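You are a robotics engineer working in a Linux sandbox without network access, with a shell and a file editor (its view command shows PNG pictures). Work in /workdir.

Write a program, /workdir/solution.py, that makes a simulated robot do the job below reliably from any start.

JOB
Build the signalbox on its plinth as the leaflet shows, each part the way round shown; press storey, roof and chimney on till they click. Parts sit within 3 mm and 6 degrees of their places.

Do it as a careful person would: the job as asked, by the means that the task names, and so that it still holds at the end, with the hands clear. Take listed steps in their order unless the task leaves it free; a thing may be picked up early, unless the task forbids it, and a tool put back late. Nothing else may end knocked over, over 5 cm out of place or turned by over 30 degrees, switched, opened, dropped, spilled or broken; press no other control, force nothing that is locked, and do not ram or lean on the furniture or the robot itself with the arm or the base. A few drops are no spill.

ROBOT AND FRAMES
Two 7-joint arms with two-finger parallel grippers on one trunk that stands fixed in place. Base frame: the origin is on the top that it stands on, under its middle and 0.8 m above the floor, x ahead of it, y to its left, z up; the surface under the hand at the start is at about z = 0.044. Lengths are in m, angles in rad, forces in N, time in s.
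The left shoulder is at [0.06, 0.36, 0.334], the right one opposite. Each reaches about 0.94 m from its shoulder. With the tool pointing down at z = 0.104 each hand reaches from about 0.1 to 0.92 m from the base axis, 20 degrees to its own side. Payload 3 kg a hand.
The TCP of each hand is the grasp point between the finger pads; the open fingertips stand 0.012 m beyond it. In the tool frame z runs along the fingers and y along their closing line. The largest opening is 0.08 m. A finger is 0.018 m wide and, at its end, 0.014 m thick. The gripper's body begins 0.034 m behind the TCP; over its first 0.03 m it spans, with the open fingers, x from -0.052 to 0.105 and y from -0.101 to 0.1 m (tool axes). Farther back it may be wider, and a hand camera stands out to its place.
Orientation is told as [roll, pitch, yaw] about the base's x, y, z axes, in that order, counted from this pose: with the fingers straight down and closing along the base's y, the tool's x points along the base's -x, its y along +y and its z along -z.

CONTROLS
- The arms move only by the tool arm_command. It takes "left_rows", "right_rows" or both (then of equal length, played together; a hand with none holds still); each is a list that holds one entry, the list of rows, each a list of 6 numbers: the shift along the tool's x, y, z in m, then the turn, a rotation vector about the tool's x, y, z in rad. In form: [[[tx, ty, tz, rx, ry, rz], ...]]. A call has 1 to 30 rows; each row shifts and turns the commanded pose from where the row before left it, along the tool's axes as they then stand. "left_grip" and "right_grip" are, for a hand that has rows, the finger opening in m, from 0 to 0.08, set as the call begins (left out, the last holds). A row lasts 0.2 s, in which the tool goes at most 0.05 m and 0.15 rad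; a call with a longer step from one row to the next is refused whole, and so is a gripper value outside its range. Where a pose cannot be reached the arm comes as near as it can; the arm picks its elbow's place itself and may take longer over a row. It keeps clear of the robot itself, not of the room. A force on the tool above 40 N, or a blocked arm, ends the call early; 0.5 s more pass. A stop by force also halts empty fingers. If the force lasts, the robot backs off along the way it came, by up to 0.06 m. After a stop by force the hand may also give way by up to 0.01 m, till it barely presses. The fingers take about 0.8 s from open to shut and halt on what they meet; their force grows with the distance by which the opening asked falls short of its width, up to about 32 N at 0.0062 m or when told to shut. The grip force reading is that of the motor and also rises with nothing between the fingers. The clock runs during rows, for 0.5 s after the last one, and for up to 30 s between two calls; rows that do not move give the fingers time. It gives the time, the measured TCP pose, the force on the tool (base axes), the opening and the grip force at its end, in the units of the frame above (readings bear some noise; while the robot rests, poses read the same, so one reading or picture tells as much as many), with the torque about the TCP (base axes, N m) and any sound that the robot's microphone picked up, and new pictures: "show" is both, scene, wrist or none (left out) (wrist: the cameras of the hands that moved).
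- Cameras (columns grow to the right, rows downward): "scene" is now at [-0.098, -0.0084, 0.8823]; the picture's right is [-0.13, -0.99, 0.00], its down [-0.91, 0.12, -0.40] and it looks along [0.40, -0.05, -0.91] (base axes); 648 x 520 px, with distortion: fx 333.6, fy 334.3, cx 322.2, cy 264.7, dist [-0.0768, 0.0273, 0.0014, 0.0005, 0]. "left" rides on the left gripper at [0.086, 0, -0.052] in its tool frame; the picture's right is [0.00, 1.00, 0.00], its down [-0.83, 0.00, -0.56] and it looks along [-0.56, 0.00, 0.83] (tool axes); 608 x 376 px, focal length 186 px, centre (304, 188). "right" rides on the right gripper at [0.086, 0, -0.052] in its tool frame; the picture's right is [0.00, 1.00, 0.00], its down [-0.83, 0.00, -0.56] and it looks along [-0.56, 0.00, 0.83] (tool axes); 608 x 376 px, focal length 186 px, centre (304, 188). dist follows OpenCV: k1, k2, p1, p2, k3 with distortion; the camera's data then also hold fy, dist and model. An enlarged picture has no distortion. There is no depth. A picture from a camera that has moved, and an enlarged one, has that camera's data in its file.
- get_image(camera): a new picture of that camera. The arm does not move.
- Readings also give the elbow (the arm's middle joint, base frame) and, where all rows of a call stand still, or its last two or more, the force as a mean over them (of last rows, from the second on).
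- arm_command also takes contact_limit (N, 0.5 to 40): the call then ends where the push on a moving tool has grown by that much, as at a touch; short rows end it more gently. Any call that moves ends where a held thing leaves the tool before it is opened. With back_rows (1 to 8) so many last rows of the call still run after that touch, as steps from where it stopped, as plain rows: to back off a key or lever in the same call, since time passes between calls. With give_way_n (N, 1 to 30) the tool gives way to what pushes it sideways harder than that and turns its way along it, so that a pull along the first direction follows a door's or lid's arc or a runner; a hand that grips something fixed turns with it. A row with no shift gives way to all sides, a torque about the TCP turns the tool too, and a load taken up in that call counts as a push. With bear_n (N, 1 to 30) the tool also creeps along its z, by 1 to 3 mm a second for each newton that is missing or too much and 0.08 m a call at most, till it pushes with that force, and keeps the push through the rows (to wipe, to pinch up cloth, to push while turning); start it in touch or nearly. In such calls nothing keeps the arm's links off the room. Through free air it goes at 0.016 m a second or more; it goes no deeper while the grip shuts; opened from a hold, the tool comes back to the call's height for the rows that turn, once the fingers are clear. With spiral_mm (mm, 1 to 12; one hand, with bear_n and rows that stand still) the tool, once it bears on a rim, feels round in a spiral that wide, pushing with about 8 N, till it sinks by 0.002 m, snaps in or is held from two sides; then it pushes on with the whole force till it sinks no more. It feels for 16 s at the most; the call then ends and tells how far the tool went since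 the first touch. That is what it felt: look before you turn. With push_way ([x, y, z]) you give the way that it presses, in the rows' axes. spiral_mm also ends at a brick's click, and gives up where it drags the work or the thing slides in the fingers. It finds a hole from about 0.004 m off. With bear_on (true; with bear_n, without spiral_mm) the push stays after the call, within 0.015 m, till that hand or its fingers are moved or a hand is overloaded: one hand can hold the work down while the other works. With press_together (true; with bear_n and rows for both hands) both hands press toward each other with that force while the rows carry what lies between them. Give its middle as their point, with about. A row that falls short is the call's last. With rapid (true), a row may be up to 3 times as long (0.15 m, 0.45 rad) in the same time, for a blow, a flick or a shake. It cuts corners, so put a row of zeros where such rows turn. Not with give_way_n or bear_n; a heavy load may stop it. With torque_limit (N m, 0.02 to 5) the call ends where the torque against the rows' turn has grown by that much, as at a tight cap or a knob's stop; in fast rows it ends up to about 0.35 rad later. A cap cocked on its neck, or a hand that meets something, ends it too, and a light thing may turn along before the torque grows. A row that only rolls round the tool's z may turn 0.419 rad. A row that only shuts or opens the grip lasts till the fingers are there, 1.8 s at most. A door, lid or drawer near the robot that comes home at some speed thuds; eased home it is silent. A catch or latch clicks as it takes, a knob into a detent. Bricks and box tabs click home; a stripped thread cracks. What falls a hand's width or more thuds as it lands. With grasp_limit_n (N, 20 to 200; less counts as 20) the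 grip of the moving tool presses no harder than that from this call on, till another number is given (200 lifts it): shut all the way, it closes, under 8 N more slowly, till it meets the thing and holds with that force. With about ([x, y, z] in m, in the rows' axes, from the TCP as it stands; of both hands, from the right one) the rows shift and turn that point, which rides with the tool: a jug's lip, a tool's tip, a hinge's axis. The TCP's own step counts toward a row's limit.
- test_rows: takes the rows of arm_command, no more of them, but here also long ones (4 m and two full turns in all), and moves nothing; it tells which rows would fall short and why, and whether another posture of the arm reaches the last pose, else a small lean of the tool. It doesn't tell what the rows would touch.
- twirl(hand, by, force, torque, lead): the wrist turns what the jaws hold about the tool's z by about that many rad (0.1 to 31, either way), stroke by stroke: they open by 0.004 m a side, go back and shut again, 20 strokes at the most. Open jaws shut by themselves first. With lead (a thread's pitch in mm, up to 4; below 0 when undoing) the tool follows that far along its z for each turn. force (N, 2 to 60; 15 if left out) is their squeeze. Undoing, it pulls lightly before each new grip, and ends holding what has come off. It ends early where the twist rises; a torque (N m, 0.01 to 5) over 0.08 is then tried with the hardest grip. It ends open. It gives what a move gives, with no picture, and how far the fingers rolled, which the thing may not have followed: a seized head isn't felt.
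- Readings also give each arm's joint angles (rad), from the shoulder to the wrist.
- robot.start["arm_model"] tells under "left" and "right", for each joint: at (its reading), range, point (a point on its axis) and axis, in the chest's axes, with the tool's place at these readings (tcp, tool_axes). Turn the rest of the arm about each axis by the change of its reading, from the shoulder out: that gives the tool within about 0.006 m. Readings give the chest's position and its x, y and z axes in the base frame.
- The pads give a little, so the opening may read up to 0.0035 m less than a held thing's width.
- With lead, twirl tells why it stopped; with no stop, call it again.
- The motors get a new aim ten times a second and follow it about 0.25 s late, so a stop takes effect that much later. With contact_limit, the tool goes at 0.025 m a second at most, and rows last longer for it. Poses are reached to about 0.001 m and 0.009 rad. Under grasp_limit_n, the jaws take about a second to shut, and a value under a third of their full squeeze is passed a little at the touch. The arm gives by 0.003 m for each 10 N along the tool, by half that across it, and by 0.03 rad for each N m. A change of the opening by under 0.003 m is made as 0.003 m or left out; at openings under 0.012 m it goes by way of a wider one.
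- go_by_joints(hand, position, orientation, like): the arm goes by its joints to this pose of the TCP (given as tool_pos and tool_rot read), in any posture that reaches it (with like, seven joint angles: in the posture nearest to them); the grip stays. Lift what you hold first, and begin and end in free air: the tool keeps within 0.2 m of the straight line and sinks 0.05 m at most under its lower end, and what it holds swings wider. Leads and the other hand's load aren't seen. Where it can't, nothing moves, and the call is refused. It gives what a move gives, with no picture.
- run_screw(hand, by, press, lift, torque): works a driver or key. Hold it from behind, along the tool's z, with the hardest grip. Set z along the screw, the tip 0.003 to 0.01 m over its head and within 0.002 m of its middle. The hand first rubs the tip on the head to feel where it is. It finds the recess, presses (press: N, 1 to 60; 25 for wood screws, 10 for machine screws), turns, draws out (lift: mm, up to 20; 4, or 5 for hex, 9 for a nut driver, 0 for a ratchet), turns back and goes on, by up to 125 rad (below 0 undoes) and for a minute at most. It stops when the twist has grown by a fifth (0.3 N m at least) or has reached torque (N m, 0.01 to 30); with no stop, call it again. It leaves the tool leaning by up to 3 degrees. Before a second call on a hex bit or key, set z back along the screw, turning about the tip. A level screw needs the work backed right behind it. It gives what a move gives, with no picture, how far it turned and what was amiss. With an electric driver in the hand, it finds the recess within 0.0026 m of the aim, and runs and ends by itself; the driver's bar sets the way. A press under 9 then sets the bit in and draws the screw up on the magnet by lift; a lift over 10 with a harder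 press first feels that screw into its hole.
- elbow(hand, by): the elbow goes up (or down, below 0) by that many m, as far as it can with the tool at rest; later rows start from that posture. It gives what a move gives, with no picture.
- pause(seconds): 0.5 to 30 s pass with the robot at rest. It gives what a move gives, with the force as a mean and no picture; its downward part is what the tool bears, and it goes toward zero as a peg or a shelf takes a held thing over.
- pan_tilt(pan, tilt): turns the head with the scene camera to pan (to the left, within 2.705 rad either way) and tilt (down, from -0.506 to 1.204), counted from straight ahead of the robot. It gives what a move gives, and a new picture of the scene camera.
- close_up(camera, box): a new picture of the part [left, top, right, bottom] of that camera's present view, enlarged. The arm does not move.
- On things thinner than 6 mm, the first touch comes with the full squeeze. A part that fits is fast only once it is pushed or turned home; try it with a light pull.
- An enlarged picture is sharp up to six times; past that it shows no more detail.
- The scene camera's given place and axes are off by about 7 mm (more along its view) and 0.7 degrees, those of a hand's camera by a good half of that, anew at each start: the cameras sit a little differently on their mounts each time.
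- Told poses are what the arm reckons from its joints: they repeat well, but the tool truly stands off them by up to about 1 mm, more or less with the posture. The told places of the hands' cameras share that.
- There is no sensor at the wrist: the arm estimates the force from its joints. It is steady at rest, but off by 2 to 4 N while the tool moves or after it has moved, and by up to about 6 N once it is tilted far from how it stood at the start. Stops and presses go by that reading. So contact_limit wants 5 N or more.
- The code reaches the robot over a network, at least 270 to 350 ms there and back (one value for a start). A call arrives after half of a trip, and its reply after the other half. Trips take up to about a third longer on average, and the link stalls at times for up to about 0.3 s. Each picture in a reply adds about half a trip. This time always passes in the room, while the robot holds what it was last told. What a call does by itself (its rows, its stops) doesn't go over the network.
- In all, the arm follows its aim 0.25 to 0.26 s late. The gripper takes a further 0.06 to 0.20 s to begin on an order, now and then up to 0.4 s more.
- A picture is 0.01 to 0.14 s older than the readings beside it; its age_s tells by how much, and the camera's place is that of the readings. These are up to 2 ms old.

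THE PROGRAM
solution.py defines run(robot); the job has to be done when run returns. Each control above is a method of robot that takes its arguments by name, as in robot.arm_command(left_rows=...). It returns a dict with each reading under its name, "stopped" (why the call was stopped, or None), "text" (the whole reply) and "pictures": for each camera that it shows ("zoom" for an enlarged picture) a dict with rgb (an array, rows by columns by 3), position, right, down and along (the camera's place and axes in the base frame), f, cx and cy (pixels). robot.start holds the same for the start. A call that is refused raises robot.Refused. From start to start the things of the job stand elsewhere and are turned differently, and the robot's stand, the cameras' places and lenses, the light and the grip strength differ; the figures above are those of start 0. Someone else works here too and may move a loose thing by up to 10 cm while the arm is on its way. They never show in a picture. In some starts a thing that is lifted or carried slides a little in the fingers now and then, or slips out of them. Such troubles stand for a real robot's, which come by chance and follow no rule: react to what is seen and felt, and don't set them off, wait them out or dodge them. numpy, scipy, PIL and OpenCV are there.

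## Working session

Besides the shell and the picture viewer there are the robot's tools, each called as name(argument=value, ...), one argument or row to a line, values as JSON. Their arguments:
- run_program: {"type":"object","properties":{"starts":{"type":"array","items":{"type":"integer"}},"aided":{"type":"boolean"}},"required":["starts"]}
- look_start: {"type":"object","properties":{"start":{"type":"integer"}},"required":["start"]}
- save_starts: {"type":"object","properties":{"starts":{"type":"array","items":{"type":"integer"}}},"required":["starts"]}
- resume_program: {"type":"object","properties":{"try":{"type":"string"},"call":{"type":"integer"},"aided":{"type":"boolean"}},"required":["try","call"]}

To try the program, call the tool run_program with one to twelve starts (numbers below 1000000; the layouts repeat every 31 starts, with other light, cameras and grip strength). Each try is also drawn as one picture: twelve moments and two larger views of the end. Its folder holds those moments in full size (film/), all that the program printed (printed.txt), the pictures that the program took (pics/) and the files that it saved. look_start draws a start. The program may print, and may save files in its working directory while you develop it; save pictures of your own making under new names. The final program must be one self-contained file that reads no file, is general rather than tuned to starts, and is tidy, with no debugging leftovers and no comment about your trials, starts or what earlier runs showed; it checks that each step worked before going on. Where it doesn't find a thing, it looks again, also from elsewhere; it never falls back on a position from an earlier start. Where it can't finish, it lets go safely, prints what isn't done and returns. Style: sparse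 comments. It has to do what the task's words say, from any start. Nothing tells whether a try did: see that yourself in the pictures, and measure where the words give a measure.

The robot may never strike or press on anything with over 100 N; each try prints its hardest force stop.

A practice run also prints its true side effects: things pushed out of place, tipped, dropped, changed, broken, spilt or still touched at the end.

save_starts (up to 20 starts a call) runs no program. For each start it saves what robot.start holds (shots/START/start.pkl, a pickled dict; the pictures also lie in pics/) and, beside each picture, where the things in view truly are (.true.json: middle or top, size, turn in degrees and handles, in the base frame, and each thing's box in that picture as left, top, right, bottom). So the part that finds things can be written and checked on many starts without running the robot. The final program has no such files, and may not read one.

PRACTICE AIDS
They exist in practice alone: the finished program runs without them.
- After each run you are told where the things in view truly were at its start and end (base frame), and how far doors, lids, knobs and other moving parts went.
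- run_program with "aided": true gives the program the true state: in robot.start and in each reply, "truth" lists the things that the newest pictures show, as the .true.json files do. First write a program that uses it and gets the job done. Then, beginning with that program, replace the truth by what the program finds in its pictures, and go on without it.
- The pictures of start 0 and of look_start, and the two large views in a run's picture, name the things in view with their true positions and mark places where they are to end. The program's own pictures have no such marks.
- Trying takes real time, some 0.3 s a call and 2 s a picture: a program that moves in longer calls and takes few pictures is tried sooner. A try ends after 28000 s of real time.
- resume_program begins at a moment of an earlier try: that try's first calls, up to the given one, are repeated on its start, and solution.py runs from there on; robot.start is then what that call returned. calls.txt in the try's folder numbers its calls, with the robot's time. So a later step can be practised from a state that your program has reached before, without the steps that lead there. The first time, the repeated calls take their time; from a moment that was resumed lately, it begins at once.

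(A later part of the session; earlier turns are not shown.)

```bash
cd /workdir && cat src/e_parts.py src/g_grasp.py
```

```text
# ---------------------------------------------------------------- the kit (mm; x toward the stairs, y to the back)

def plinth_pieces():
    post = [block((49, 58), (23, 32), (0, 60), CREAM), block((46, 49), (28.4, 32), (0, 59.4), CREAM),
            block((46, 49.6), (20, 23.6), (0, 59.4), CREAM), block((54.4, 58), (20, 23), (0, 59.4), CREAM)]
    return ([block((-73, 97), (-48, 48), (-10, 0), CREAM)] + mirrored(post)
            + rim((59.6, 87.7), (-41, 31.2), (0, 4.5), 2.75, CREAM))


def panel(xs, zs, layer, colour):
    return block(xs, (-2 - 0.02 * layer, 2 + 0.02 * layer), zs, colour)


def wall_pieces(half):
    return [block((-half, half), (-2, 2), (0, 59.9), BRICK), block((-half, half), (-2, 2), (59.9, 60), CREAM)]


def window_pieces():
    window = [panel((12.4, 31.6), (18.5, 43.5), 1, CREAM), panel((10.7, 33.3), (43.5, 47), 1, CREAM)]
    window += [panel(xs, zs, 2, BLACK) for xs in ((14.2, 21.2), (22.8, 29.8)) for zs in ((20, 31), (32.7, 43.3))]
    return wall_pieces(48.5) + mirrored(window, sy=(1,))


def door_pieces():
    return wall_pieces(22.5) + [panel((-10.8, 10.8), (1, 49.7), 1, CREAM), panel((-12.3, 12.3), (49.7, 53), 1, CREAM),
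                                panel((-9.3, 9.3), (1, 49.7), 2, GREEN)]


def floor_pieces():
    angles = np.arange(17) * np.pi / 8
    ring = [(np.array([(-36 + r * np.cos(a), 11 + r * np.sin(a), z) for r in (7.3, 9.7) for a in pair for z in (9, 14)]), STEEL)
            for pair in zip(angles, angles[1:])]
    return ([block((-58, 58), (-32, 32), (5.1, 9), GREEN), block((-54.1, 54.1), (-26, 26), (8, 9.02), WOOD),
             block((-45.6, 45.6), (-23, 23), (0, 5.1), PLAIN)] + ring
            + mirrored([block((45.7, 52.6), (18.65, 25.5), (9, 13), GREEN)]) + rim((-25, 37), (-18, 0), (9, 17.9), 2.5, BLACK))


def heater_pieces():
    return ([rod(0, 0, 6.4, (0, 22), BLACK), rod(0, 0, (6.4, 5), (22, 24.5), BLACK), rod(0, 0, 2, (24.5, 43.5), BLACK)]
            + [rod(0, 0, 6.55, (z - 0.5, z + 0.5), BUSY) for z in (6.5, 14.5, 21.5)])


def lever_pieces():
    pieces = [block((-28, 28), (-6, 6), (0, 18), BLACK)]
    for x in (-22.5, -13.5, -4.5, 4.5, 13.5, 22.5):
        pieces += [block((x - 1.7, x + 1.7), (-5.1, 5.1), (17, 18.3), BUSY), rod(x, 0, 1.1, (32.3, 38.3), STEEL),
                   block((x - 1, x + 1), (-1.3, 1.3), (18.3, 32.3), BUSY)]
    return pieces


def storey_pieces():
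    def band(zs, colour):
        return rim((-56, 56), (-29, 29), zs, 3, colour)

    pieces = band((0, 21), CREAM) + band((21, 24), GREEN) + band((51, 56), GREEN)
    pieces += mirrored([block((51, 56), (26, 29), (24, 51), CREAM), block((53, 56), (24, 26), (24, 51), CREAM)])
    pieces += mirrored([block((x - 1, x + 1), (26, 29), (24, 51), CREAM) for x in (-36, -18, 0, 18, 36)], sx=(1,))
    pieces += mirrored([block((53, 56), (-1, 1), (24, 51), CREAM)], sy=(1,))
    return pieces + [block((55.5, 56.2), (2, 23), (0, 37.5), GREEN)]


def roof_pieces():
    def gable(half, lift, colour):
        profile = ((-35.6, 5), (35.6, 5), (35.6, 5.4 + lift), (-35.6, 5.4 + lift), (0, 22.4 + lift))
        return np.array([(x, y, z) for x in (-half, half) for y, z in profile]), colour

    return [gable(62.9, 1, SLATE), gable(63, 0, PLAIN), block((-52, 52), (-25, 25), (0, 5), PLAIN)] + rim((-39, -21), (-9, 9), (18, 34), 4.3, STEEL)


def chimney_pieces():
    tip = np.array([(x * r, y * r, z) for x in (1, -1) for y in (1, -1) for r, z in ((2.9, 0), (4, 1.3), (4, 9))])
    return ([(tip, BRICK), block((-7, 7), (-7, 7), (9, 26.8), BRICK), block((-8, 8), (-8, 8), (26.8, 29.4), CREAM),
             rod(0, 0, (3.9, 3.1), (29.4, 38.7), BRICK), rod(0, 0, 3.7, (38.7, 39.7), BRICK)])


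def stairs_pieces():
    pieces = [block((-11, 11), (-33, 33), (0, 6.5), GREEN)]
    for k in range(8):
        y, z = -27.7 + 5.19 * k, 13.6 + 7.2 * k
        back = 33 if k == 7 else y + 5.19
        pieces += [block((-11, 11), (y, back), (6.5, z - 0.8), GREEN), block((-11, 11), (y - 0.6, back), (z - 0.8, z), WOOD)]
    return pieces


STAIRS_SLIDE = 0.028
UPRIGHT = [np.eye(4)]
TOPPLED = [rot_x(np.pi / 2), rot_x(-np.pi / 2), rot_y(np.pi / 2), rot_y(-np.pi / 2), rot_x(np.pi)]


class Part:
    """A part of the kit. Each face pair is: closing axis, its span, the spans of the other two axes, and a merit."""

    def __init__(self, name, pieces, colour, turns, body, faces=(), seat=(0, 0, 0), yaw=0, depth=0, base='plinth', top=(0, 0, 0),
                 topples=()):
        self.name, self.colour, self.turns, self.faces, self.base = name, colour, turns, faces, base
        self.shape = Shape(pieces, 1.5 if np.ptp(np.vstack([v for v, _ in pieces]), axis=0).max() < 70 else 2.5)
        self.body = np.array([solid(*spans) for spans in body])
        self.seat, self.depth = shift(*np.multiply(seat, MM)) @ rot_z(yaw * DEG), depth * MM
        self.top, self.topples = np.multiply(top, MM), list(topples)
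        self.set_down, self.stands = self.seat, name != 'chimney' and 'wall' not in name
        self.pose, self.last_seen, self.stages, self.misses = None, None, [], []
        self.clicks, self.clicked, self.fitted = name in ('storey', 'roof', 'chimney'), False, False

    def at(self, T):
        twin = copy.copy(self)
        twin.pose = T
        return twin

    def forget(self):
        self.pose, self.last_seen = None, self.middle()

    def boxes(self):
        return carried(self.pose, self.body)

    def copies(self, T):
        """The poses in which the part looks the same as at T."""
        return T @ np.array([rot_z(k * 2 * np.pi / self.turns) for k in range(self.turns)])

    def middle(self):
        return apply(self.pose, self.shape.centre)

    def outline(self, T=None):
        return apply(self.pose if T is None else T, self.shape.corners)


def plinth_part():
    posts = [((46 * x, 58 * x), (20 * y, 32 * y), (0, 60)) for x in (1, -1) for y in (1, -1)]
    return Part('plinth', plinth_pieces(), CREAM, 1, posts + [((-73, 97), (-48, 48), (-10, 0)), ((59.6, 87.7), (-41, 31.2), (0, 4.5))])


def wall_part(name, pieces, half, seat, yaw):
    spans = ((-half, half), (-2, 2), (0, 60))
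    return Part(name, pieces, BRICK, 2, [spans], [(1, spans, 1), (0, spans, 0.6), (2, spans, 0.3)], seat, yaw, 60, top=(0, 0, 60))


def kit_parts():
    slab, slot = ((-58, 58), (-32, 32), (5, 9)), ((-25, 37), (-18, 0), (9, 18))
    drum, frame = ((-6.4, 6.4), (-6.4, 6.4), (0, 22)), ((-28, 28), (-6, 6), (0, 18))
    storey, socket = ((-56, 56), (-29, 29), (0, 56)), ((-39, -21), (-9, 9), (20, 34))
    eaves, stack = ((-63, 63), (-35.6, 35.6), (5, 7)), ((-7.5, 7.5), (-7.5, 7.5), (9, 29.4))
    flue, landing = ((-3.5, 3.5), (-3.5, 3.5), (0, 39.7)), ((-11, 11), (8.6, 33), (0, 64))
    risers = [((-11, 11), (-28.3 + 5.19 * k, 33), (6.4 + 7.2 * k, 13.6 + 7.2 * k)) for k in (0, 4, 6)]
    steps = [((-11, 11), (y, 33), (0, z)) for y, z in ((-33, 6.5), (-28.3, 20.8), (-17.9, 35.2), (-7.5, 49.6), (2.8, 64))]
    slopes = [((-63, 63), (-y, y), (5, z)) for y, z in ((27, 14.7), (18, 19.1), (9, 23.4))]
    parts = [
        wall_part('long blind wall', wall_pieces(48.5), 48.5, (0, 26, 0), 0),
        wall_part('short blind wall', wall_pieces(22.5), 22.5, (52, 0, 0), 90),
        wall_part('window wall', window_pieces(), 48.5, (0, -26, 0), 0),
        wall_part('door wall', door_pieces(), 22.5, (-52, 0, 0), 90),
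        Part('floor', floor_pieces(), GREEN, 1, [slab, slot, ((-45.6, 45.6), (-23, 23), (0, 5)), ((-46, -26), (1, 21), (9, 14))],
             [(1, slot, 1), (1, slab, 1), (0, slot, 0.8)], (0, 0, 55), depth=5, top=(6, -9, 18)),
        Part('heater', heater_pieces(), BLACK, 16, [drum, ((-2, 2), (-2, 2), (22, 43.5))], [(1, ((-1, 1),) + drum[1:], 1)],
             (-36, 11, 64.6), depth=5, base='floor', top=(0, 0, 43.5)),
        Part('lever frame', lever_pieces(), BLACK, 2, [frame, ((-24, 24), (-1.3, 1.3), (18, 38.3))], [(1, frame, 1), (0, frame, 0.5)],
             (6, -9, 64.8), depth=9, base='floor', top=(0, 0, 38.3), topples=TOPPLED[:1]),
        Part('storey', storey_pieces(), GREEN, 1, [storey], [(1, storey, 1)], (0, 0, 64), depth=4, base='floor', top=(0, 0, 56)),
        Part('roof', roof_pieces(), SLATE, 1, [eaves, socket, ((-63, 63), (-35.6, 35.6), (5, 10.4)), ((-52, 52), (-25, 25), (0, 5))] + slopes,
             [(1, socket, 1), (1, eaves, 0.7), (0, socket, 0.7)], (0, 0, 115.7), depth=4.5, base='storey', top=(0, 0, 23.4)),
        Part('chimney', chimney_pieces(), BRICK, 4, [stack, flue], [(1, stack, 1), (2, flue, 0.7)],
             (-30, 0, 140.6), depth=9, base='roof', top=(0, 0, 39.7), topples=TOPPLED[:1]),
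        Part('stairs', stairs_pieces(), GREEN, 1, steps, [(0, ((-11, 11), (-33, 33), (0, 64)), 1), (2, landing, 0.8)] + [(1, riser, 0.7) for riser in risers], (73.65, -4.9, 0), depth=4.5, top=(0, 20, 64), topples=TOPPLED[2:4]),
    ]
    parts[-1].set_down = parts[-1].seat @ shift(y=0.033 - STAIRS_SLIDE) @ rot_x(-np.arctan(0.0045 / (0.0664 - STAIRS_SLIDE))) @ shift(y=-0.033)
    return parts


# ---------------------------------------------------------------- grasps

PICK_PLAY, SEAT_PLAY = 0.01, 0.006
SKEWS = [(a * DEG, 0, 0) for a in (-15, 15, -30, 30)] + [(0, 0, a * DEG) for a in (-15, 15, -30, 30, -45, 45)]

Grasps = collections.namedtuple('Grasps', 'tool width merit family')


def pad_patches(flat):
    """Places of a finger pad on a face whose points are given in the tool's x and z: TCP, the points touched, depth."""
    low, high = flat[:, 0].min(), flat[:, 0].max()
    middle, spread = (low + high) / 2, (high - low) / 2
    for x in middle + np.linspace(-1, 1, 7 if spread > 0.012 else 3) * max(spread - 0.005, 0.003):
        band = flat[np.abs(flat[:, 0] - x) < 0.009]
        for depth in np.array([2.5, 4, 5.5, 7, 9, 11.5, 14, 18, 24, 32]) * MM:
            tip = band[:, 1].min() + depth
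            patch = band[np.abs(band[:, 1] - tip + 0.01) < 0.01]
            if len(patch) > 5:
                yield np.array([x, tip - 0.012]), patch, depth


def grasps_of(part):
    """Tool poses in the part's frame. Those of one family differ only in place."""
    found, family = [], itertools.count()
    for axis, spans, merit in part.faces:
        spans = np.array(spans) * MM
        ticks = [[span.mean()] if k == axis else np.arange(span[0] + MM / 2, span[1], MM) for k, span in enumerate(spans)]
        face = np.stack(np.meshgrid(*ticks), -1).reshape(-1, 3)
        face = face[point_distance(face, part.body).min(1) < 0]
        width, upright = np.ptp(spans[axis]), pose()
        upright[:3, :3] = np.roll(np.eye(3), axis - 1, axis=0)
        for angle in np.add.outer([0, 90, 180, 270], [-6, 0, 6, 15, 30, 45, 60, 75]).ravel() * DEG:
            turn, kin = upright @ rot_y(angle), (next(family), next(family))
            local = face @ turn[:3, :3]
            for tcp, patch, depth in pad_patches(local[:, ::2]):
                centre = patch.mean(0)
                lever = np.linalg.norm(centre - (part.shape.centre @ turn[:3, :3])[::2])
                value = (merit * min(1, np.sqrt(patch.var(0).sum()) / 0.006) * min(1, depth / 0.009) ** 0.5
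                         / (1 + (lever / 0.05) ** 2) / (1 + ((centre[0] - tcp[0]) / 0.008) ** 2))
                tool = turn @ shift(tcp[0], local[0, 1], tcp[1])
                found += [(tool, width, value, kin[0]), (tool @ np.diag([-1, -1, 1, 1]), width, value, kin[1])]
    grasps = Grasps(*map(np.array, zip(*found)))
    free = (hand_room(grasps.tool, grasps.width + 0.001, part.body, False) > 0) & (hand_room(grasps.tool, None, part.body) > 0.004) & (grasps.merit > 0.1)
    return Grasps(*(field[free] for field in grasps))


def hand_room(tools, openings, boxes, palm=True):
    """The gap between the boxes and the hand at each tool pose; without openings, the fingers are left out."""
    room = np.full(len(tools), 0.012)
    if not len(tools):
        return room
    middle = tools[:, :3, 3].mean(0)
    boxes = boxes[point_distance(middle[None], boxes)[0] < 0.2 + np.linalg.norm(tools[:, :3, 3] - middle, axis=1).max()]
    for opening in [None] if openings is None else np.unique(openings):
        hand = np.vstack([PALM if palm else NOTHING, NOTHING if opening is None else finger_boxes(opening)])
        which = np.flatnonzero(openings == opening) if opening is not None else np.arange(len(tools))
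        for batch in np.array_split(which, 1 + len(which) // 500):
            room[batch] = separation(carried(tools[batch], hand), boxes, 0.012)
    return room


def skewed(part, grasps, skew):
    """The grasps with the hand turned askew and opened wider, so that the part comes round as the fingers shut."""
    tools = grasps.tool @ shift(z=0.005) @ pose(turn=skew) @ shift(z=-0.005)
    angle = np.linalg.norm(skew)
    widths = np.round(grasps.width / np.cos(angle) + 0.018 * np.tan(angle), 3)
    free = (widths < 0.075) & (hand_room(tools, opened(widths, PICK_PLAY), part.body) > 0.0015)
    return Grasps(tools, widths, grasps.merit * free / (1 + grasps.width / 0.02 * angle / 0.3), grasps.family)


def opened(width, play):
    return np.clip(width + play, 0.013, 0.08)


def pushes(tools, opening=0.0):
    """Ways to push with the fingertips, given as their poses in the part's frame."""
    tools = np.array([tool @ shift(z=-0.012) @ rot_z(flip) for tool in tools for flip in (0, np.pi)])
    return Grasps(tools, np.full(len(tools), opening), np.ones(len(tools)), np.arange(len(tools)))


def squared(hold, grasp):
    """A part's pose in the hand, once the pads have turned and centred it as the grasp has it."""
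    stray = hold @ grasp
    return shift(stray[0, 3], 0, stray[2, 3]) @ rot_y(turn_of(stray)[1]) @ inv(grasp)


SLIPS = np.array([shift(x * MM, 0, z * MM) @ rot_y(a * DEG) for x in range(-10, 11, 2) for z in range(-6, 17, 2)
                  for a in (-45, -38, -31, -25, -20, -15, -11, -7, -3, 0, 3, 7, 11, 15, 20, 25, 31, 38, 45)])
```

```bash
cd /workdir && cat src/f_bench.py
```

```text
# ---------------------------------------------------------------- the bench, and looking at it

UNEXPLORED = np.array([solid((-100, 1200), (-900, 900), (-100, 120)), solid((360, 1200), (-900, 900), (0, 290)),
                       solid((550, 700), (-900, 900), (0, 1200), rot_z(53.3 * DEG))])
GROUND = np.array([solid((-900, 900), (-700, 900), (-100, -24)), solid((-251, 549), (-222, 98), (-100, -10))])
FURNISHING = np.array([
    solid((122, 550), (0, 30), (0, 306), shift(0, -0.090, -0.005) @ rot_x(-30 * DEG)),
    solid((122, 550), (-60, 110), (-10, 40)), solid((122, 550), (-25, 110), (40, 100)), solid((122, 550), (10, 110), (100, 255)),
    solid((60, 900), (110, 600), (-24, 150)), solid((380, 650), (130, 330), (-24, 300)),
    solid((-400, 100), (110, 250), (-24, 20)), solid((-900, 900), (280, 400), (-24, 1200), rot_z(53.3 * DEG)),
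    solid((-79, 103), (-54, 54), (-10, -4)), solid((440, 460), (-182, -162), (-10, 0))])
PATCHES = {'left': [(0.42, 0.25), (0.23, 0.25), (0.24, -0.02)], 'right': [(0.24, -0.1), (0.22, -0.33)]}
PLAINEST_LAST = ['window wall', 'door wall', 'long blind wall', 'short blind wall', 'roof', 'storey', 'floor',
                 'stairs', 'chimney', 'heater', 'lever frame']


def lattice(xs, ys, step):
    x, y = np.meshgrid(np.arange(*xs, step), np.arange(*ys, step))
    return np.c_[x.ravel(), y.ravel(), np.zeros(x.size)]


def disc(middle, radius, step):
    points = lattice((-radius, radius), (-radius, radius), step)
    return points[np.linalg.norm(points, axis=1) < radius] + (middle[0], middle[1], 0)


WORKSPACE = lattice((0.08, 0.53), (-0.52, 0.46), 0.007)


def in_sight(eyes, points, boxes):
    """For each eye, which of the points no box hides."""
    c, R, h = split(boxes)
    start = np.einsum('ebi,bij->ebj', eyes[:, None] - c, R)[:, None].astype(np.float32)
    rate = np.einsum('pbi,bij->pbj', points[:, None] - c, R).astype(np.float32) - start + np.float32(1e-9)
    middle, spread = -start / rate, h.astype(np.float32) / np.abs(rate)
    enter, leave = (middle - spread).max(-1), (middle + spread).min(-1)
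    return ~((enter < leave) & (leave > 0) & (enter < 0.99)).any(2)


def insight(part, eyes, boxes, count=80):
    """How firmly a picture from each eye would fix the part's pose."""
    shape, T = part.shape, part.pose
    points, runs = apply(T, shape.points[:count]), shape.runs[:count] @ T[:3, :3].T
    outlook = ((apply(inv(T), eyes) - shape.centre) @ OUTLOOKS.T).argmax(1)
    rays = points - eyes[:, None]
    pull = np.cross(rays, runs) / (rays ** 2).sum(2, keepdims=True)
    pull *= (shape.edge_shows[outlook, :count] & in_sight(eyes, points, boxes))[..., None]
    J = np.concatenate([pull, np.cross(points - part.middle(), pull) / shape.radius], 2)
    return J.transpose(0, 2, 1) @ J


def outline_of(target):
    return target.outline() if isinstance(target, Part) else target


def sight_worth(target, eyes, boxes, earlier):
    """What a picture of a part, or of some points, from each eye would add to those from the earlier eyes."""
    if isinstance(target, Part):
        firmness = insight(target, np.vstack([eyes] + earlier), boxes)
        return np.linalg.det(4 * np.eye(6) + firmness[len(eyes):].sum(0) + firmness[:len(eyes)]) ** 0.5
    ways = unit(np.vstack([eyes] + earlier) - target.mean(0))
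    aside = np.linalg.norm(np.cross(ways[:len(eyes), None], ways[len(eyes):]), axis=2).min(1, initial=1)
    return in_sight(eyes, target[::1 + len(target) // 40], boxes).mean(1) ** 2 * (0.15 + aside)


class Bench(Rig):
    def __init__(self, robot):
        super().__init__(robot)
        self.plinth, self.parts = plinth_part(), kit_parts()
        self.named = {part.name: part for part in self.parts + [self.plinth]}
        self.racks, self.sightings, self.plinth_views = NOTHING, [], []

    def ground(self):
        return carried(self.plinth.pose, GROUND)

    def things(self, *left_out):
        """Boxes for all that stands on the ground."""
        if self.plinth.pose is None:
            return NOTHING
        known = [part.boxes() for part in self.named.values() if part.pose is not None and part not in left_out]
        return np.vstack([carried(self.plinth.pose, FURNISHING), self.racks] + known)

    def scene(self, *left_out):
        return UNEXPLORED if self.plinth.pose is None else np.vstack([self.ground(), self.things(*left_out)])

    def go(self, arm, q):
        arm.travel(q, self.scene(arm.holds))

    def park(self, arm):
        if np.abs(arm.q - PARKED).max() > 0.3:
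            try:
                self.go(arm, PARKED)
            except NoWay:
                self.go(arm.other, PARKED)
                self.go(arm, PARKED)

    def snap(self, arm, points, margin=0.01):
        """An enlarged picture of the points from where the arm stands."""
        local = apply(inv(arm.tool @ CAMERA @ arm.mount_error), points)
        depth = np.maximum(local[:, 2:], 0.03)
        uv, border = local[:, :2] / depth * FOCAL + FRAME / 2, margin / depth * FOCAL
        low, high = np.clip((uv - border).min(0), 0, FRAME), np.clip((uv + border).max(0), 0, FRAME)
        half = FRAME / 2 * np.clip(((high - low) / FRAME).max(), 1 / 6, 1)
        middle = np.clip((low + high) / 2, half, FRAME - half)
        box = np.round(np.r_[middle - half, middle + half]).astype(int).tolist()
        picture = self.call('close_up', camera=arm.name, box=box)['pictures']['zoom']
        return View(picture, arm, np.vstack([arm.bulk(), arm.other.bulk(), ROBOT_BOXES]))

    def move_to_see(self, arm, target, distances, slants, blockers, earlier):
        """Bring the camera to the sight of the target that adds most to the earlier views, if there is one."""
        points, scene = outline_of(target), self.scene(arm.holds)
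        aims = [rot_z(azimuth) @ rot_y(np.pi - slant * DEG) @ shift(z=-distance)
                for distance in np.atleast_1d(distances) for slant in slants for azimuth in np.arange(12) * np.pi / 6]
        aims = shift(*(points.min(0) + points.max(0)) / 2) @ np.array(aims)
        worth = sight_worth(target, aims[:, :3, 3], np.vstack([blockers, arm.other.bulk(), ROBOT_BOXES]), [view.camera[:3, 3] for view in earlier])
        holds = np.array([rot_z(roll * DEG) @ rot_x(-0.25) @ inv(CAMERA) for roll in (90, 30, 150, -90)])
        goals, worth = (aims[:, None] @ holds).reshape(-1, 4, 4), np.repeat(worth, len(holds))
        free = separation(carried(goals, arm.outline()), arm.surroundings(scene)) > 0.025
        free &= worth > 0.15 * (worth * free).max()
        q, ease = arm.reach(goals[free], scene)
        merit = np.clip(ease - 0.03, 0, 0.6) * worth[free] * arm.nearness(q) ** 0.5
        for view in earlier:
            merit *= 1 + 0.15 * np.linalg.norm(goals[free, :3, 1] - view.camera[:3, 0], axis=1)
        for k in np.argsort(-merit)[:min(4, np.count_nonzero(merit))]:
            with contextlib.suppress(NoWay):
                self.go(arm, q[k])
                return True
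        return False

    def look(self, arm, target, distances, slants, count, blockers, earlier=(), margin=0.01):
        views = []
        while len(views) < count and self.move_to_see(arm, target, distances, slants, blockers, list(earlier) + views):
            views.append(self.snap(arm, outline_of(target), margin))
        return views

    def look_at(self, target, *how, **more):
        """The same, with the nearer arm if it can."""
        for arm in self.arms if outline_of(target)[:, 1].mean() > -0.04 else self.arms[::-1]:
            if arm.holds is None:
                self.park(arm.other)
                views = self.look(arm, target, *how, **more)
                if views:
                    return views
        return []

    def places(self, points, scene):
        """Poses at the points on which a loose part can rest: level, or sloping over the board's edge."""
        table, board = self.ground()
        low, high = table[2] + table[14], board[2] + board[14]
        points = np.c_[points[:, :2], np.full(len(points), high)]
        edge = board[None] + np.r_[np.zeros(14), 1]
        out = point_distance(points, edge)[:, 0]
        level = standing_at(points - np.outer(out > 0, UP) * (high - low))
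        near = np.abs(out - 0.01) < 0.035
        fall = np.hstack([point_distance(points[near] + MM * axis, edge) - out[near, None] for axis in np.eye(3)[:2]])
        sloping = standing_at(points[near] - np.outer(np.clip(0.25 * out[near], -0.004, 0.012), UP))
        sloping[:, :3, :3] = Rotation.from_rotvec(0.25 * np.cross(UP, unit(np.c_[fall, 0 * out[near]]))).as_matrix()
        places = np.vstack([level, sloping])
        return places[point_distance(places[:, :3, 3] + (0, 0, 0.016), np.vstack([scene, ROBOT_BOXES])).min(1) > 0]

    def find_plinth(self):
        self.park(self.right)
        area, views = lattice((0.25, 0.56), (-0.1, 0.26), 0.007) + (0, 0, 0.014), []
        for _ in range(3):
            views += self.look(self.left, area, 0.45, (15, 30), 3, NOTHING, views)
            self.left.white = white_of(views)
            for guess in sweep(self.plinth, UPRIGHT, standing_at(area), views, NOTHING, self.random, 3)[0]:
                if self.calibrate(self.look(self.left, self.plinth.outline(guess), 0.36, (20, 35, 50), 4, NOTHING), guess):
                    return
        raise Trouble('the plinth is not to be seen')

    def calibrate(self, views, T):
        """Learn from pictures of the plinth where it stands and how the cameras sit."""
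        for tolerances in ([0.008] * 5 + [0.004] * 5 + [0.002] * 5, [0.003] * 3 + [0.0015] * 4):
            seen = Sighting(self.plinth, T, views, tolerances, self.random)
            seen.home, seen.hold = shift(*T[:2, 3], 0.024) @ rot_z(heading(T)), within((1e3, 1e3, 0.3), (0.03, 0.03, 100))
            reconcile([seen], self.arms)
            T = seen.pose
        self.note('calibrate', T, seen.shares, seen.trust)
        if len(views) < 3 or np.median(seen.shares * (seen.trust > 0.2)) < 0.65:
            return False
        self.plinth.pose, self.plinth_views, self.sightings = shift(*T[:3, 3]) @ rot_z(heading(T)), views, [seen]
        return True

    def scan(self, arm, middle, radius=0.19):
        points = self.places(disc(middle, radius, 0.03), self.scene(*self.parts))[:, :3, 3] + (0, 0, 0.02)
        return self.look(arm, points, 0.42, (5, 20, 32), 2, self.things(*self.parts)) if len(points) else []

    def scan_all(self):
        views = []
        for arm in self.arms:
            self.park(arm.other)
            views += [view for middle in PATCHES[arm.name] for view in self.scan(arm, middle)]
        return views

    def guesses(self, part, rests, points, views, count=6):
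        scene, things = self.scene(part), self.things(part)
        return sweep(part, rests, self.places(points, scene), [view.behind(things) for view in views], scene, self.random, count)

    def survey(self):
        self.find_plinth()
        views = self.scan_all()
        self.right.white = white_of([view for view in views if view.arm is self.right] or views)
        closer = self.look(self.right, self.plinth.outline(), 0.27, (20, 35, 50), 4, self.things(self.plinth))
        self.calibrate(self.plinth_views + [view.behind(self.things(self.plinth)) for view in closer], self.plinth.pose)
        for part in map(self.named.get, PLAINEST_LAST):
            poses, scores = self.guesses(part, UPRIGHT + part.topples, WORKSPACE, views)
            part.pose = poses[0]
            self.note('survey', part, scores[:3])
        walls = [part for part in self.parts if 'wall' in part.name]
        self.racks = np.array([solid(np.multiply((-1, 1), wall.body[0, 12] / MM), (side * 2.5, side * 8), (0, 15), wall.pose)
                               for wall in walls for side in (1, -1)])

    def examine(self, part, guess):
        """Look closely where the part may lie, and tell whether it is there."""
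        part.pose, things, views = guess, self.things(part), []
        for count in (2, 1):
            views += self.look_at(part, 0.25, (20, 35, 50), count, things, views, margin=0.025)
            if not views:
                break
            shown = [view.behind(things) for view in views]
            half_turned = guess @ shift(*part.shape.centre) @ rot_z(np.pi) @ shift(*-part.shape.centre)
            found = self.guesses(part, UPRIGHT + TOPPLED, disc(part.middle(), 0.022, 0.005), views, 4)[0]
            poses, scores = climb(part.shape, np.vstack([[guess, half_turned], found]), shown, [0.003] * 3 + [0.0015] * 3, self.random, 300)
            seen = max((Sighting(part, T, shown, [0.002] * 3 + [0.001] * 3, self.random)
                        for T in poses[distinct(part.shape, poses, scores, 4, 0.002)]), key=Sighting.merit)
            self.note('examine', part.name, seen.merit(), seen.shares, seen.scores)
            if seen.merit() > 0.6 and len(views) > 1:
                self.settle(part, seen)
                self.sightings.append(seen)
                reconcile(self.sightings, self.arms)
                part.pose = seen.pose
                self.note('found', part, seen.trust)
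                return True
            if seen.merit() < 0.5:
                break
        part.pose = None
        return False

    def settle(self, part, seen):
        """Where the part is seen to lie about level on the table or the board, take it to lie just so."""
        reconcile(self.sightings + [seen], self.arms)
        up = seen.pose[2, :3]
        lean = np.cross(seen.pose[:3, np.abs(up).argmax()] * np.sign(up[np.abs(up).argmax()]), UP)
        level = nudge(seen.pose, np.r_[0, 0, 0, lean])
        for floor in self.ground():
            sink = part.outline(level)[:, 2].min() - floor[2] - floor[14]
            if np.linalg.norm(lean) < 2 * DEG and abs(sink) < 0.003:
                seen.home, seen.hold = raised(level, -sink), within((1e3, 1e3, 0.7), (0.3, 0.3, 100))

    def locate(self, part):
        if part.pose is not None:
            guess = part.pose
            part.forget()
            if self.examine(part, guess):
                return
        last = part.last_seen
        for attempt in range(3):
            if attempt == 0 and last is not None:
                points = disc(last, 0.16, 0.007)
                views = self.look_at(self.places(points, self.scene(*self.parts))[:, :3, 3], 0.38, (5, 20, 32), 3, self.things(*self.parts))
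            else:
                points, views = WORKSPACE, self.scan_all()
            poses, scores = self.guesses(part, UPRIGHT + TOPPLED, points, views)
            middles = poses[:, :3, :3] @ part.shape.centre + poses[:, :3, 3]
            fresh = [k for k in range(len(poses)) if (np.linalg.norm(middles[:k] - middles[k], axis=1) > 0.02).all()]
            self.note('search', part.name, middles[fresh], scores[fresh])
            if any(self.examine(part, poses[k]) for k in fresh[:1 + attempt]):
                return
        raise Trouble('the %s is not to be found' % part.name)

    def check_door(self, storey):
        """The storey's ends differ only in the door: look at one, and turn the pose round if need be."""
        patch = np.array([(57, y, z) for y in (7, 12, 18) for z in (5, 10, 16)]) * MM
        both, votes = np.vstack([patch, patch * (1, -1, 1)]), 0
        ends = {1: storey.pose, -1: storey.pose @ rot_z(np.pi)}
        for side in sorted(ends, key=lambda side: -apply(ends[side], patch[0])[2]) * 2:
            points = apply(ends[side], both)
            for view in self.look_at(points + 0.01 * ends[side][:3, 0], 0.25, (35, 50), 1, self.things(), margin=0.03):
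                eye = view.camera[:3, 3]
                if in_sight(eye[None], points, self.things()).mean() > 0.7 and unit(eye - points[0]) @ ends[side][:3, 0] > 0.2:
                    u, v = np.clip(view.project(points)[0], 0, view.size - 1).astype(int).T
                    door, boards = np.median(view.evidence(0)[8 + GREEN][v, u].reshape(2, -1), axis=1) / 127
                    votes += side * np.clip(3 * (door - boards - 0.5), -1, 1)
                    self.note('door', side, door, boards)
            if abs(votes) > 0.8:
                break
        storey.pose = ends[1 if votes >= 0 else -1]

    def note(self, *words):
        pass
```

```bash
cd /workdir && cat src/h_build.py; cat devtail.py body.py build_dev.sh
```

```text
# ---------------------------------------------------------------- building

Choice = collections.namedtuple('Choice', 'arm posture approach opening grasp width')


class Builder(Bench):
    def fitness(self, part, grasps, T, play, need, enough, arms=None):
        """How well the arms can take the part at T by each grasp, indexed by arm, copy of the pose and grasp."""
        tools = (part.copies(T)[:, None] @ grasps.tool).reshape(-1, 4, 4)
        openings, merit = np.tile(opened(grasps.width, play), part.turns), np.tile(grasps.merit, part.turns)
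        family = (grasps.family + 1000 * np.arange(part.turns)[:, None]).ravel()
        lean = np.arccos(np.clip(-tools[:, 2, 2], -1, 1))
        value = (lean < 100 * DEG) * (merit > 0) / (1 + (lean / 1.1) ** 2)
        for boxes, scale in ((self.ground(), 2.5), (self.things(part), 1)):
            k = np.flatnonzero(value)
            value[k] *= np.clip((scale * hand_room(tools[k], openings[k], boxes) - need) / (enough - need), 0, 1) ** 0.7
        order = np.argsort(value * merit)
        leaders = {family[k]: k for k in order[value[order] > 0]}
        table = np.zeros((2, family.max() + 1))
        for row, arm in zip(table, self.arms):
            if arm in (arms or self.arms):
                row[list(leaders)] = arm.reach(tools[list(leaders.values())], self.scene(part), True)[1]
        return (np.clip(table[:, family], 0, 0.6) / 0.6 * value).reshape(2, part.turns, -1)

    def seat_of(self, part):
        return self.plinth.pose @ part.seat

    def seatings(self, part, grasps, arms=None):
        """Poses at which the part may be let go over its seat, each with the fitness of the grasps there."""
        heights = (0, 0.006, 0.009, 0.012, 0.015) if part.depth > 0.03 else (0,)
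        poses = [raised(self.plinth.pose @ part.set_down, height) for height in heights]
        return [(T, self.fitness(part, grasps, T, SEAT_PLAY, 0.0006, 0.003, arms) * (0.5 - 10 * height if height else 1))
                for T, height in zip(poses, heights)]

    def free_spot(self, part):
        """The place on the board with most room around it that both arms reach."""
        points = apply(self.plinth.pose, lattice((-0.12, 0.25), (-0.16, -0.09), 0.01) + (0, 0, -0.01))
        room = point_distance(points + (0, 0, 0.02), self.things(part)).min(1)
        return points[np.argmax(np.minimum(room, part.shape.radius + 0.07) - 0.05 * np.abs(points[:, 1]))]

    def stages(self, part, grasps):
        """Poses in which the part may be put on the board to be gripped anew, each with the fitness of the grasps there."""
        lying = max(UPRIGHT + TOPPLED, key=lambda rest: rest[2, :3] @ part.pose[2, :3])
        rests = [lying] + UPRIGHT * (lying is not UPRIGHT[0] and part.stands)
        spot, things = shift(*self.free_spot(part)), self.things(part)
        poses = [spot @ rot_z(yaw) @ resting(part.shape, rest) for rest in rests
                 for yaw in np.arange(0, 2 * np.pi / (part.turns if rest is UPRIGHT[0] else 1), np.pi / 4)]
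        return [(T, self.fitness(part, grasps, T, PICK_PLAY, 0.002, 0.007).max(1))
                for T in poses if separation(carried(T[None], part.body), things)[0] > 0.008]

    def entry(self, part, tool):
        """The pose from which the hand goes straight in to the tool pose."""
        backs = np.array([tool @ shift(z=-back) for back in np.arange(0.025, 0.1, 0.005)])
        return backs[np.argmax(np.minimum(separation(carried(backs, hand_boxes(0)), part.boxes()), 0.012))]

    def overhead(self, part, T):
        """How far the part has to rise from T to be clear of what is around it."""
        lifts = np.arange(0.02, 0.12, 0.005)
        room = separation(carried(standing_at(np.outer(lifts, UP)) @ T, part.body), self.scene(part))
        return lifts[np.argmax(np.minimum(room, 0.018) - 0.14 * lifts)]

    def way_in(self, arm, part, T, grasp, opening, lift):
        """Postures before and above the part at T, if the hand can go straight from one by the grasp to the other."""
        tool, scene = T @ grasp, self.scene(part)
        ends = [self.entry(part.at(T), tool), raised(tool, lift)]
        passed = np.array([blend(tool, end, s) for end in ends for s in (0.15, 0.3, 0.6, 1)])
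        room = hand_room(passed, np.full(len(passed), opening), scene)
        return arm.reach_around(tool, ends, scene) if room.min() > 0.0005 and room[3] > 0.003 else None

    def destination(self, arm, part, hold, width, may_seat=True):
        """Where a part that is held so can go: its pose there, the posture above it, and whether that is its seat."""
        grasp = Grasps(inv(hold)[None], np.array([width]), np.ones(1), np.zeros(1, int))
        options = [(T, value, True) for T, value in self.seatings(part, grasp, [arm])] if may_seat else []
        options += [(T, 0.6 * worth * self.fitness(part, grasp, T, SEAT_PLAY, 0.001, 0.007, [arm]), False) for T, worth in part.stages]
        ranked = [(value[self.arms.index(arm), k, 0] / (1 + 0.1 * gap(twin, part.pose)[1]), twin, seat)
                  for T, value, seat in options for k, twin in enumerate(part.copies(T))]
        best, found = 0, None
        for value, T, seat in sorted(ranked, key=lambda option: -option[0])[:12]:
            postures = value > 1.5 * best and self.way_in(arm, part, T, grasp.tool[0], opened(width, SEAT_PLAY), self.overhead(part, T))
            if postures and value * arm.nearness(postures[1]) > best:
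                best, found = value * arm.nearness(postures[1]), (T, postures[1], seat)
        return found

    def staging_value(self, part, grasps, seat_value):
        """The worth of each grasp for putting the part down and taking it anew, once or twice."""
        stages, onward = self.stages(part, grasps), seat_value
        value = np.zeros_like(seat_value)
        for _ in range(2):
            part.stages = [(T, (fitness * onward * grasps.merit).max()) for T, fitness in stages]
            value = np.max([value] + [0.6 * worth * fitness for (_, worth), (_, fitness) in zip(part.stages, stages)], axis=0)
            onward = np.maximum(seat_value, value)
        return value

    def choose_grasp(self, part):
        grasps, part.stages = grasps_of(part), []
        seat_value = np.max([value.max(1) for _, value in self.seatings(part, grasps)], axis=0)
        ways = [(grasps, self.fitness(part, grasps, part.pose, PICK_PLAY, 0.0015, 0.006) * grasps.merit)]
        choice = self.best_way(part, grasps, ways, seat_value, 0.15 * (seat_value * grasps.merit).max())
        if choice is None:
            staging = self.staging_value(part, grasps, seat_value)
            choice = self.best_way(part, grasps, ways, np.maximum(seat_value, staging), 0.04 * (staging * grasps.merit).max())
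            if choice is None:
                for way in (skewed(part, grasps, skew) for skew in SKEWS):
                    ways.append((way, 0.5 * self.fitness(part, way, part.pose, PICK_PLAY, 0.0015, 0.006) * way.merit))
                choice = self.best_way(part, grasps, ways, np.maximum(seat_value, staging), 0)
        if choice is None:
            raise Trouble('the %s lies where no hand can take it' % part.name)
        return choice

    def best_way(self, part, grasps, ways, onward, least):
        value = np.array([fitness for _, fitness in ways]) * onward[:, None]
        for arm, tool in part.misses:
            tools = part.copies(part.pose)[:, None] @ grasps.tool
            alike = (tools[..., :3, :3] * tool[:3, :3]).sum((2, 3)) > 2.6
            value[:, self.arms.index(arm)] *= np.where(alike, 0.3, 0.7)
        for _ in range(40):
            best = way, side, turn, k = np.unravel_index(value.argmax(), value.shape)
            if value[best] <= least:
                break
            arm, T, approach = self.arms[side], part.copies(part.pose)[turn], ways[way][0]
            opening = opened(approach.width[k], PICK_PLAY)
            postures = self.way_in(arm, part, T, approach.tool[k], opening, self.overhead(part, T))
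            if postures and self.destination(arm, part, inv(grasps.tool[k]), grasps.width[k]):
                self.note('grasp', arm.name, value[best], 'way', way, 'merit', grasps.merit[k], 'onward', onward[side, k], grasps.tool[k] @ DOWN)
                part.pose = T
                return Choice(arm, postures[0], approach.tool[k], opening, grasps.tool[k], grasps.width[k])
            value[way, side, turn, grasps.family == grasps.family[k]] *= 0.7
            value[best] = 0
        return None

    def pick(self, part):
        arm, q, approach, opening, grasp, width = self.choose_grasp(part)
        part.misses.append((arm, part.pose @ grasp))
        self.park(arm.other)
        arm.grip(opening)
        self.go(arm, q)
        view = self.snap(arm, part.outline(), 0.015).behind(self.things(part))
        found = fit(part.shape, part.pose, [view], (3, 2, 1.5, 1, 0.6, 0.5), (part.pose, within(1, 0.5)))
        self.note('before grasp', found.share, found.seen, offset(part.pose, found.pose) / np.repeat([MM, DEG], 3))
        if found.share < 0.5 and found.seen > 20:
            part.misses.pop()
            raise Trouble('the %s is no longer where it was' % part.name)
        part.pose, start = found.pose, arm.aim
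        if arm.move(part.pose @ approach, step=0.004, contact_limit=9) or not arm.is_at(part.pose @ approach, 0.003):
            arm.move(start)
            raise Trouble('the fingers met something on the way to the %s' % part.name)
        arm.grip(0)
        self.note('gripped', arm.width / MM, width / MM, arm.force)
        if not max(width - 0.0045, 0.0004) < arm.width < max(width + 0.0015, opening - PICK_PLAY + 0.0015):
            arm.grip(opening)
            arm.move(start)
            raise Trouble('the fingers did not close on the %s' % part.name)
        arm.holds, arm.hold, arm.held_width = part, squared(inv(arm.tool) @ part.pose @ approach @ inv(grasp), grasp), arm.width
        part.misses.pop()
        lift = self.overhead(part, part.pose)
        arm.move(raised(arm.aim, 0.012), step=0.004) or arm.move(raised(arm.aim, lift - 0.012), step=0.012)
        return arm, width

    def steady(self, view, base, part):
        """The view, shifted so that the base stands in it just where it is taken to be."""
        found = fit(base.shape, base.pose, [view.behind(self.things(base))], (2.5, 1.5, 1, 0.6, 0.5), (base.pose, within(1.2, 0.2)))
        self.note('steady', view.arm.name, found.share, found.seen, offset(base.pose, found.pose) / np.repeat([MM, DEG], 3))
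        view.drift = base.pose @ inv(found.pose) if found.share > 0.45 else np.eye(4)
        return view.behind(self.things(part))

    def watch(self, arm, part, base, post):
        """Pictures of the part and its base from the working hand and, moved to its post if asked, from the other."""
        points = np.vstack([part.outline(), base.outline()])
        views = [self.snap(arm, points)]
        if post:
            self.posted = self.move_to_see(arm.other, part, (0.3, 0.38), (40, 52, 62, 72), self.things(part), views)
        if self.posted:
            views.append(self.snap(arm.other, points))
        return [self.steady(view, base, part) for view in views]

    def gauge(self, arm, views):
        """Measure how the part sits in the hand; gives the pose at which the pictures show it."""
        part, tool = arm.holds, views[0].drift @ arm.tool
        guesses = tool @ SLIPS @ arm.hold
        spread = np.kron(np.eye(2), tool[:3, :3])
        firmness = spread @ within((3, 0.5, 3), (0.25, 4, 0.25)) @ spread.T
        fits = []
        for T in [tool @ arm.hold] + list(guesses[np.argsort(-likeness(part.shape, guesses, views, 0.002, 200))[:3]]):
            found = fit(part.shape, T, views, (2.5, 1.5, 1, 0.6, 0.5), (T, firmness))
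            fits.append((likeness(part.shape, found.pose[None], views, 0.0008, 400)[0] + 0.5 * found.share + 0.02 * (not fits), found))
        found = max(fits, key=lambda pair: pair[0])[1]
        self.note('gauge', found.share, found.seen, offset(arm.hold, inv(tool) @ found.pose) / np.repeat([MM, DEG], 3), np.array([f[0] for f in fits]))
        if found.share < 0.5:
            return tool @ arm.hold
        arm.hold = inv(tool) @ found.pose
        part.pose = arm.tool @ arm.hold
        return found.pose

    def deliver(self, arm, width):
        part = arm.holds
        found = self.destination(arm, part, arm.hold, width)
        if found is None:
            raise Trouble('the %s cannot be set down as it is held' % part.name)
        T, q, seat = found
        self.note('deliver', seat, inv(self.plinth.pose) @ T)
        self.go(arm, q)
        self.posted = False
        if seat:
            self.seat(arm, T)
        else:
            self.gauge(arm, [self.snap(arm, part.outline()).behind(self.things(part))])
            arm.move(raised(T, 0.004) @ inv(arm.hold), step=0.005, contact_limit=9)
            arm.move(raised(T, -0.001) @ inv(arm.hold), step=0.001, contact_limit=5)
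        self.release(arm, width)
        part.pose = T
        if seat:
            self.finish(arm, part)

    def release(self, arm, width):
        part, arm.holds = arm.holds, None
        part.pose = arm.tool @ arm.hold
        arm.grip(opened(width, SEAT_PLAY))
        arm.move(self.entry(part, arm.aim), step=0.008)

    def seat(self, arm, T):
        part, base = arm.holds, self.named[arm.holds.base]
        rim = part.depth - (T[2, 3] - (self.plinth.pose @ part.set_down)[2, 3])
        for attempt in range(4):
            for height in ([rim + 0.007] if attempt == 0 else []) + [None]:
                hold = inv(arm.tool) @ self.gauge(arm, self.watch(arm, part, base, attempt == 0 and height is not None))
                if height:
                    self.note('lower', arm.move(raised(T, height) @ inv(hold), step=0.005, contact_limit=10))
            if self.insert(arm, T @ inv(hold), rim):
                return
            arm.move(raised(arm.tool, T[2, 3] + rim + 0.007 - (arm.tool @ hold)[2, 3]), step=0.004)
        raise Trouble('the %s does not go into its place' % part.name)

    def insert(self, arm, goal, rim):
        """Lower the hand to the goal, feeling for the way in where the part lands on the rim."""
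        def height():
            self.note('  at', offset(goal, arm.tool) / np.repeat([MM, DEG], 3), arm.force)
            return arm.tool[2, 3] - goal[2, 3]

        part, clicks = arm.holds, self.clicks
        arm.move(raised(goal, rim + 0.002), step=0.003)
        stopped = arm.move(raised(goal, max(rim - 0.005, -0.001)), step=0.001, contact_limit=7)
        if part.clicks:
            arm.bear(24, -UP, 8)
            if self.clicks == clicks and height() > 0.0012:
                arm.move(raised(goal, rim + 0.002), step=0.002)
                arm.bear(26, -UP, spiral_mm=3)
            part.clicked = self.clicks > clicks
            return height() < 0.0012 or part.clicked
        if stopped and height() > rim - 0.0015:
            arm.bear(10, -UP, spiral_mm=3)
            if height() > rim - 0.002:
                return False
            goal = shift(*(arm.tool - goal)[:2, 3]) @ goal
        if height() > 0.006:
            arm.move(raised(goal, 0.003), step=0.003, contact_limit=10)
        arm.bear(7, -UP)
        return height() < 0.0018

    def push(self, part, T, ways, travel, force):
        """Push with the fingertips on the part till it stands at T; it begins that far short of it."""
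        value = self.fitness(part, ways, T, 0, 0.0005, 0.006) / [[[1 + 0.1 * np.abs(arm.q - PARKED).sum() ** -0.5]] for arm in self.arms]
        for side, turn, k in zip(*np.unravel_index(np.argsort(-value, axis=None)[:8], value.shape)):
            arm, goal = self.arms[side], part.copies(T)[turn] @ ways.tool[k]
            short = shift(*(0.004 * unit(travel) + travel))
            postures = value[side, turn, k] > 0 and self.way_in(arm, part, short @ part.copies(T)[turn], ways.tool[k], ways.width[k], 0)
            if postures:
                break
        else:
            raise Trouble('no hand can push on the %s' % part.name)
        self.park(arm.other)
        self.posted = False
        arm.grip(ways.width[k])
        self.go(arm, postures[0])
        start = arm.aim
        arm.move(short @ goal, step=0.005, contact_limit=9) or arm.move(goal, step=0.0015, contact_limit=8)
        self.note('  pushed', offset(goal, arm.tool) / np.repeat([MM, DEG], 3), arm.force)
        arm.bear(force, -travel, 8)
        self.note('  bore', offset(goal, arm.tool) / np.repeat([MM, DEG], 3), arm.force)
        arm.move(arm.aim @ shift(z=-0.012), start, step=0.008)
        return arm

    def press(self, part, height):
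        ways = pushes([shift(*part.top) @ rot_z(yaw) @ DOWN for yaw in ([0] if part.name == 'storey' else np.arange(4) * np.pi / 4)],
                      0.046 if part.name == 'storey' else 0)
        clicks = self.clicks
        arm = self.push(part, self.seat_of(part), ways, height * UP, 30 if part.clicks else 8)
        part.clicked |= self.clicks > clicks
        return arm

    def slide_in(self, stairs):
        ways = pushes([shift(0.005, -0.0283 + 0.00519 * k, 0.0136 + 0.0072 * k) @ rot_z(yaw * DEG) @ rot_x((54 + lean) * DEG)
                       @ shift(z=0.009 * np.sin(lean * DEG)) @ DOWN @ rot_z(roll * DEG)
                       for k in (1, 2) for yaw in (-8, 0) for lean in (6, 12) for roll in (75, 90, 105)])
        return self.push(stairs, raised(self.seat_of(stairs), 0.003), ways, -STAIRS_SLIDE * self.plinth.pose[:3, 1], 6)

    def misfit(self, arm, part):
        """How far the pictures show the part to be from its seat."""
        seat = min(part.copies(self.seat_of(part)), key=lambda twin: gap(twin, part.pose)[1])
        views = self.watch(arm, part, self.named[part.base], not self.posted)
        guesses = [raised(seat, height) for height in np.arange(0, min(part.depth, 0.016) + MM, 0.002)] + [part.pose]
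        fits = [fit(part.shape, T, views, prior=(T, within(0.7, 1))) for T in guesses]
        merits = [likeness(part.shape, found.pose[None], views, 0.0008, 400)[0] + 0.5 * found.share for found in fits]
        found = fits[np.argmax(merits) if max(merits) > merits[0] + 0.02 else 0]
        part.pose, error = found.pose, offset(seat @ shift(*part.shape.centre), found.pose @ shift(*part.shape.centre))
        self.note('misfit', found.share, found.seen, error / np.repeat([MM, DEG], 3), np.array(merits))
        if found.share < 0.5 and not part.clicked:
            raise Trouble('the %s is not seen in its place' % part.name)
        return error * (1, 1, 1, 1, 1, part.turns <= 4)

    def finish(self, arm, part):
        if part.name == 'stairs':
            arm = self.slide_in(part)
            part.pose = self.seat_of(part)
        for attempt in range(3):
            error = self.misfit(arm, part)
            near = np.linalg.norm(error[:2]) < 0.0025 and error[2] < 0.0018 and np.linalg.norm(error[3:]) < 3 * DEG
            if part.clicked or near and (attempt == 2 or not part.clicks):
                part.pose, part.fitted = self.seat_of(part), True
                return
            if np.linalg.norm(error[:2]) > 0.0025 or attempt == 2:
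                break
            arm = self.press(part, max(error[2], 0) + 0.002)
        raise Trouble('the %s does not sit right' % part.name)

    def install(self, part):
        for _ in range(6):
            try:
                self.locate(part)
                if part.name == 'storey':
                    self.check_door(part)
                self.deliver(*self.pick(part))
                if part.fitted:
                    return
            except Trouble as trouble:
                self.note('TROUBLE', trouble)
                if any(arm.holds for arm in self.arms):
                    raise
        raise Trouble('the %s would not go into its place' % part.name)

    def build(self):
        self.survey()
        for part in self.parts:
            self.install(part)


def run(robot):
    Builder(robot).build()


import pickle, time, traceback, warnings
warnings.simplefilter('ignore')
NAMES = {'plinth': 'stone plinth', 'floor': 'plank floor', 'heater': 'black model heater', 'storey': 'glazed storey', 'roof': 'slate roof', 'chimney': 'brick chimney', 'stairs': 'green staircase'}
np.set_printoptions(suppress=True, linewidth=200)
def desc(T): return '%s %s' % (np.round(T[:3, 3] * 1e3, 1), np.round(Rotation.from_matrix(T[:3, :3]).as_euler('xyz', True), 1))
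class Dev(BASE):
    def __init__(s, robot):
        s.log = []; s.moves = []; s.truth = {}; s.tag = ''; s.t = 0; s.n = 0; s.out = open('notes.txt', 'w', buffering=1); s.raw = open('raw.txt', 'w', buffering=1); s.brief = []
        super().__init__(robot); s.take(robot.start)
    def take(s, r):
        for t in r.get('truth') or []:
            if 'size' in t: s.truth[t['name']] = t
    def call(s, c, **a):
        if c == 'go_by_joints':
            h = getattr(s, a['hand']); s.moves.append([a['hand'], h.q, np.array(a['like']), h.other.q, h.width, False])
        try: r = super().call(c, **a)
        except Trouble as e:
            s.n += 1; s.note('in', c, [desc(x.tool) for x in s.arms]); raise
        except s.robot.Refused as e:
            if c == 'go_by_joints': s.moves[-1][-1] = True
            else: s.note('REFUSED', c, str(e)[:150])
            raise
        s.take(r); s.t = r.get('time_s', s.t); s.n += 1
        if c != 'close_up': print('##', s.n, c, {k: (len(v[0]) if 'rows' in k else v) for k, v in a.items() if k not in ('like', 'orientation')}, '\n', r['text'], file=s.raw)
        extra = [l for l in r['text'].split('\n') if l.strip() and not l.strip().startswith(('left', 'right', 'chest', 'head', 'time_s', 'stopped', 'truth'))] if c != 'close_up' else []
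        if r['stopped'] or extra: s.note('stop', str(r['stopped']).split(';')[0][-60:], extra or '')
        if c == 'close_up': s.pic = r['pictures']['zoom']
        return r
    def snap(s, arm, points, *a, **k):
        v = super().snap(arm, points, *a, **k); v.id = len(s.log)
        s.log.append(dict(tag=s.tag, cam=arm.name, pic=s.pic, hands=v.hands, mount=arm.mount_error.copy(), white=arm.white, TL=s.left.tool, TR=s.right.tool, wl=s.left.width, wr=s.right.width,
                          truth=dict(s.truth), t=s.t, n=s.n, racks=s.racks, holds={a.name: (a.holds.name, a.hold) for a in s.arms if a.holds}, poses={n: (p.pose, p.fitted) for n, p in s.named.items()}))
        return v
    def word(s, x):
        if isinstance(x, Part):
            t = s.truth.get(NAMES.get(x.name, x.name))
            return '%s %s' % (x.name, desc(x.pose)) + (' off truth %s' % np.round((x.middle() - t['centre']) * 1e3, 1) if t else '')
        return desc(x) if getattr(x, 'shape', 0) == (4, 4) else np.round(x, 2) if isinstance(x, (float, np.floating, np.ndarray)) else x
    def note(s, *w):
        print('[%d %.0fs p%d]' % (s.n, s.t, len(s.log)), *map(s.word, w), file=s.out)
        if w[0] == 'TROUBLE': print('%.0fs' % s.t, w[1])
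    def install(s, part):
        s.tag = part.name; s.note('=====', part.name); return super().install(part)
    def save(s): pickle.dump(s.log, open('log.pkl', 'wb')); pickle.dump(s.moves, open('moves.pkl', 'wb'))
def run(robot):
    d = Dev(robot)
    try:
        d.build()
    except Trouble as e:
        print('GAVE UP', e)
    except Exception:
        print(traceback.format_exc()[-500:])
    finally:
        print('%.0fs cpu %.0f fitted' % (d.t, time.process_time()), sum(p.fitted for p in d.parts)); d.save()
cd /workdir; (cat src/[a-g]_*.py; sed '/^def run(robot)/,$d' src/h_build.py; echo "BASE = Builder"; cat devtail.py body.py) > solution.py; python3 -c "import ast;ast.parse(open('solution.py').read())"
```

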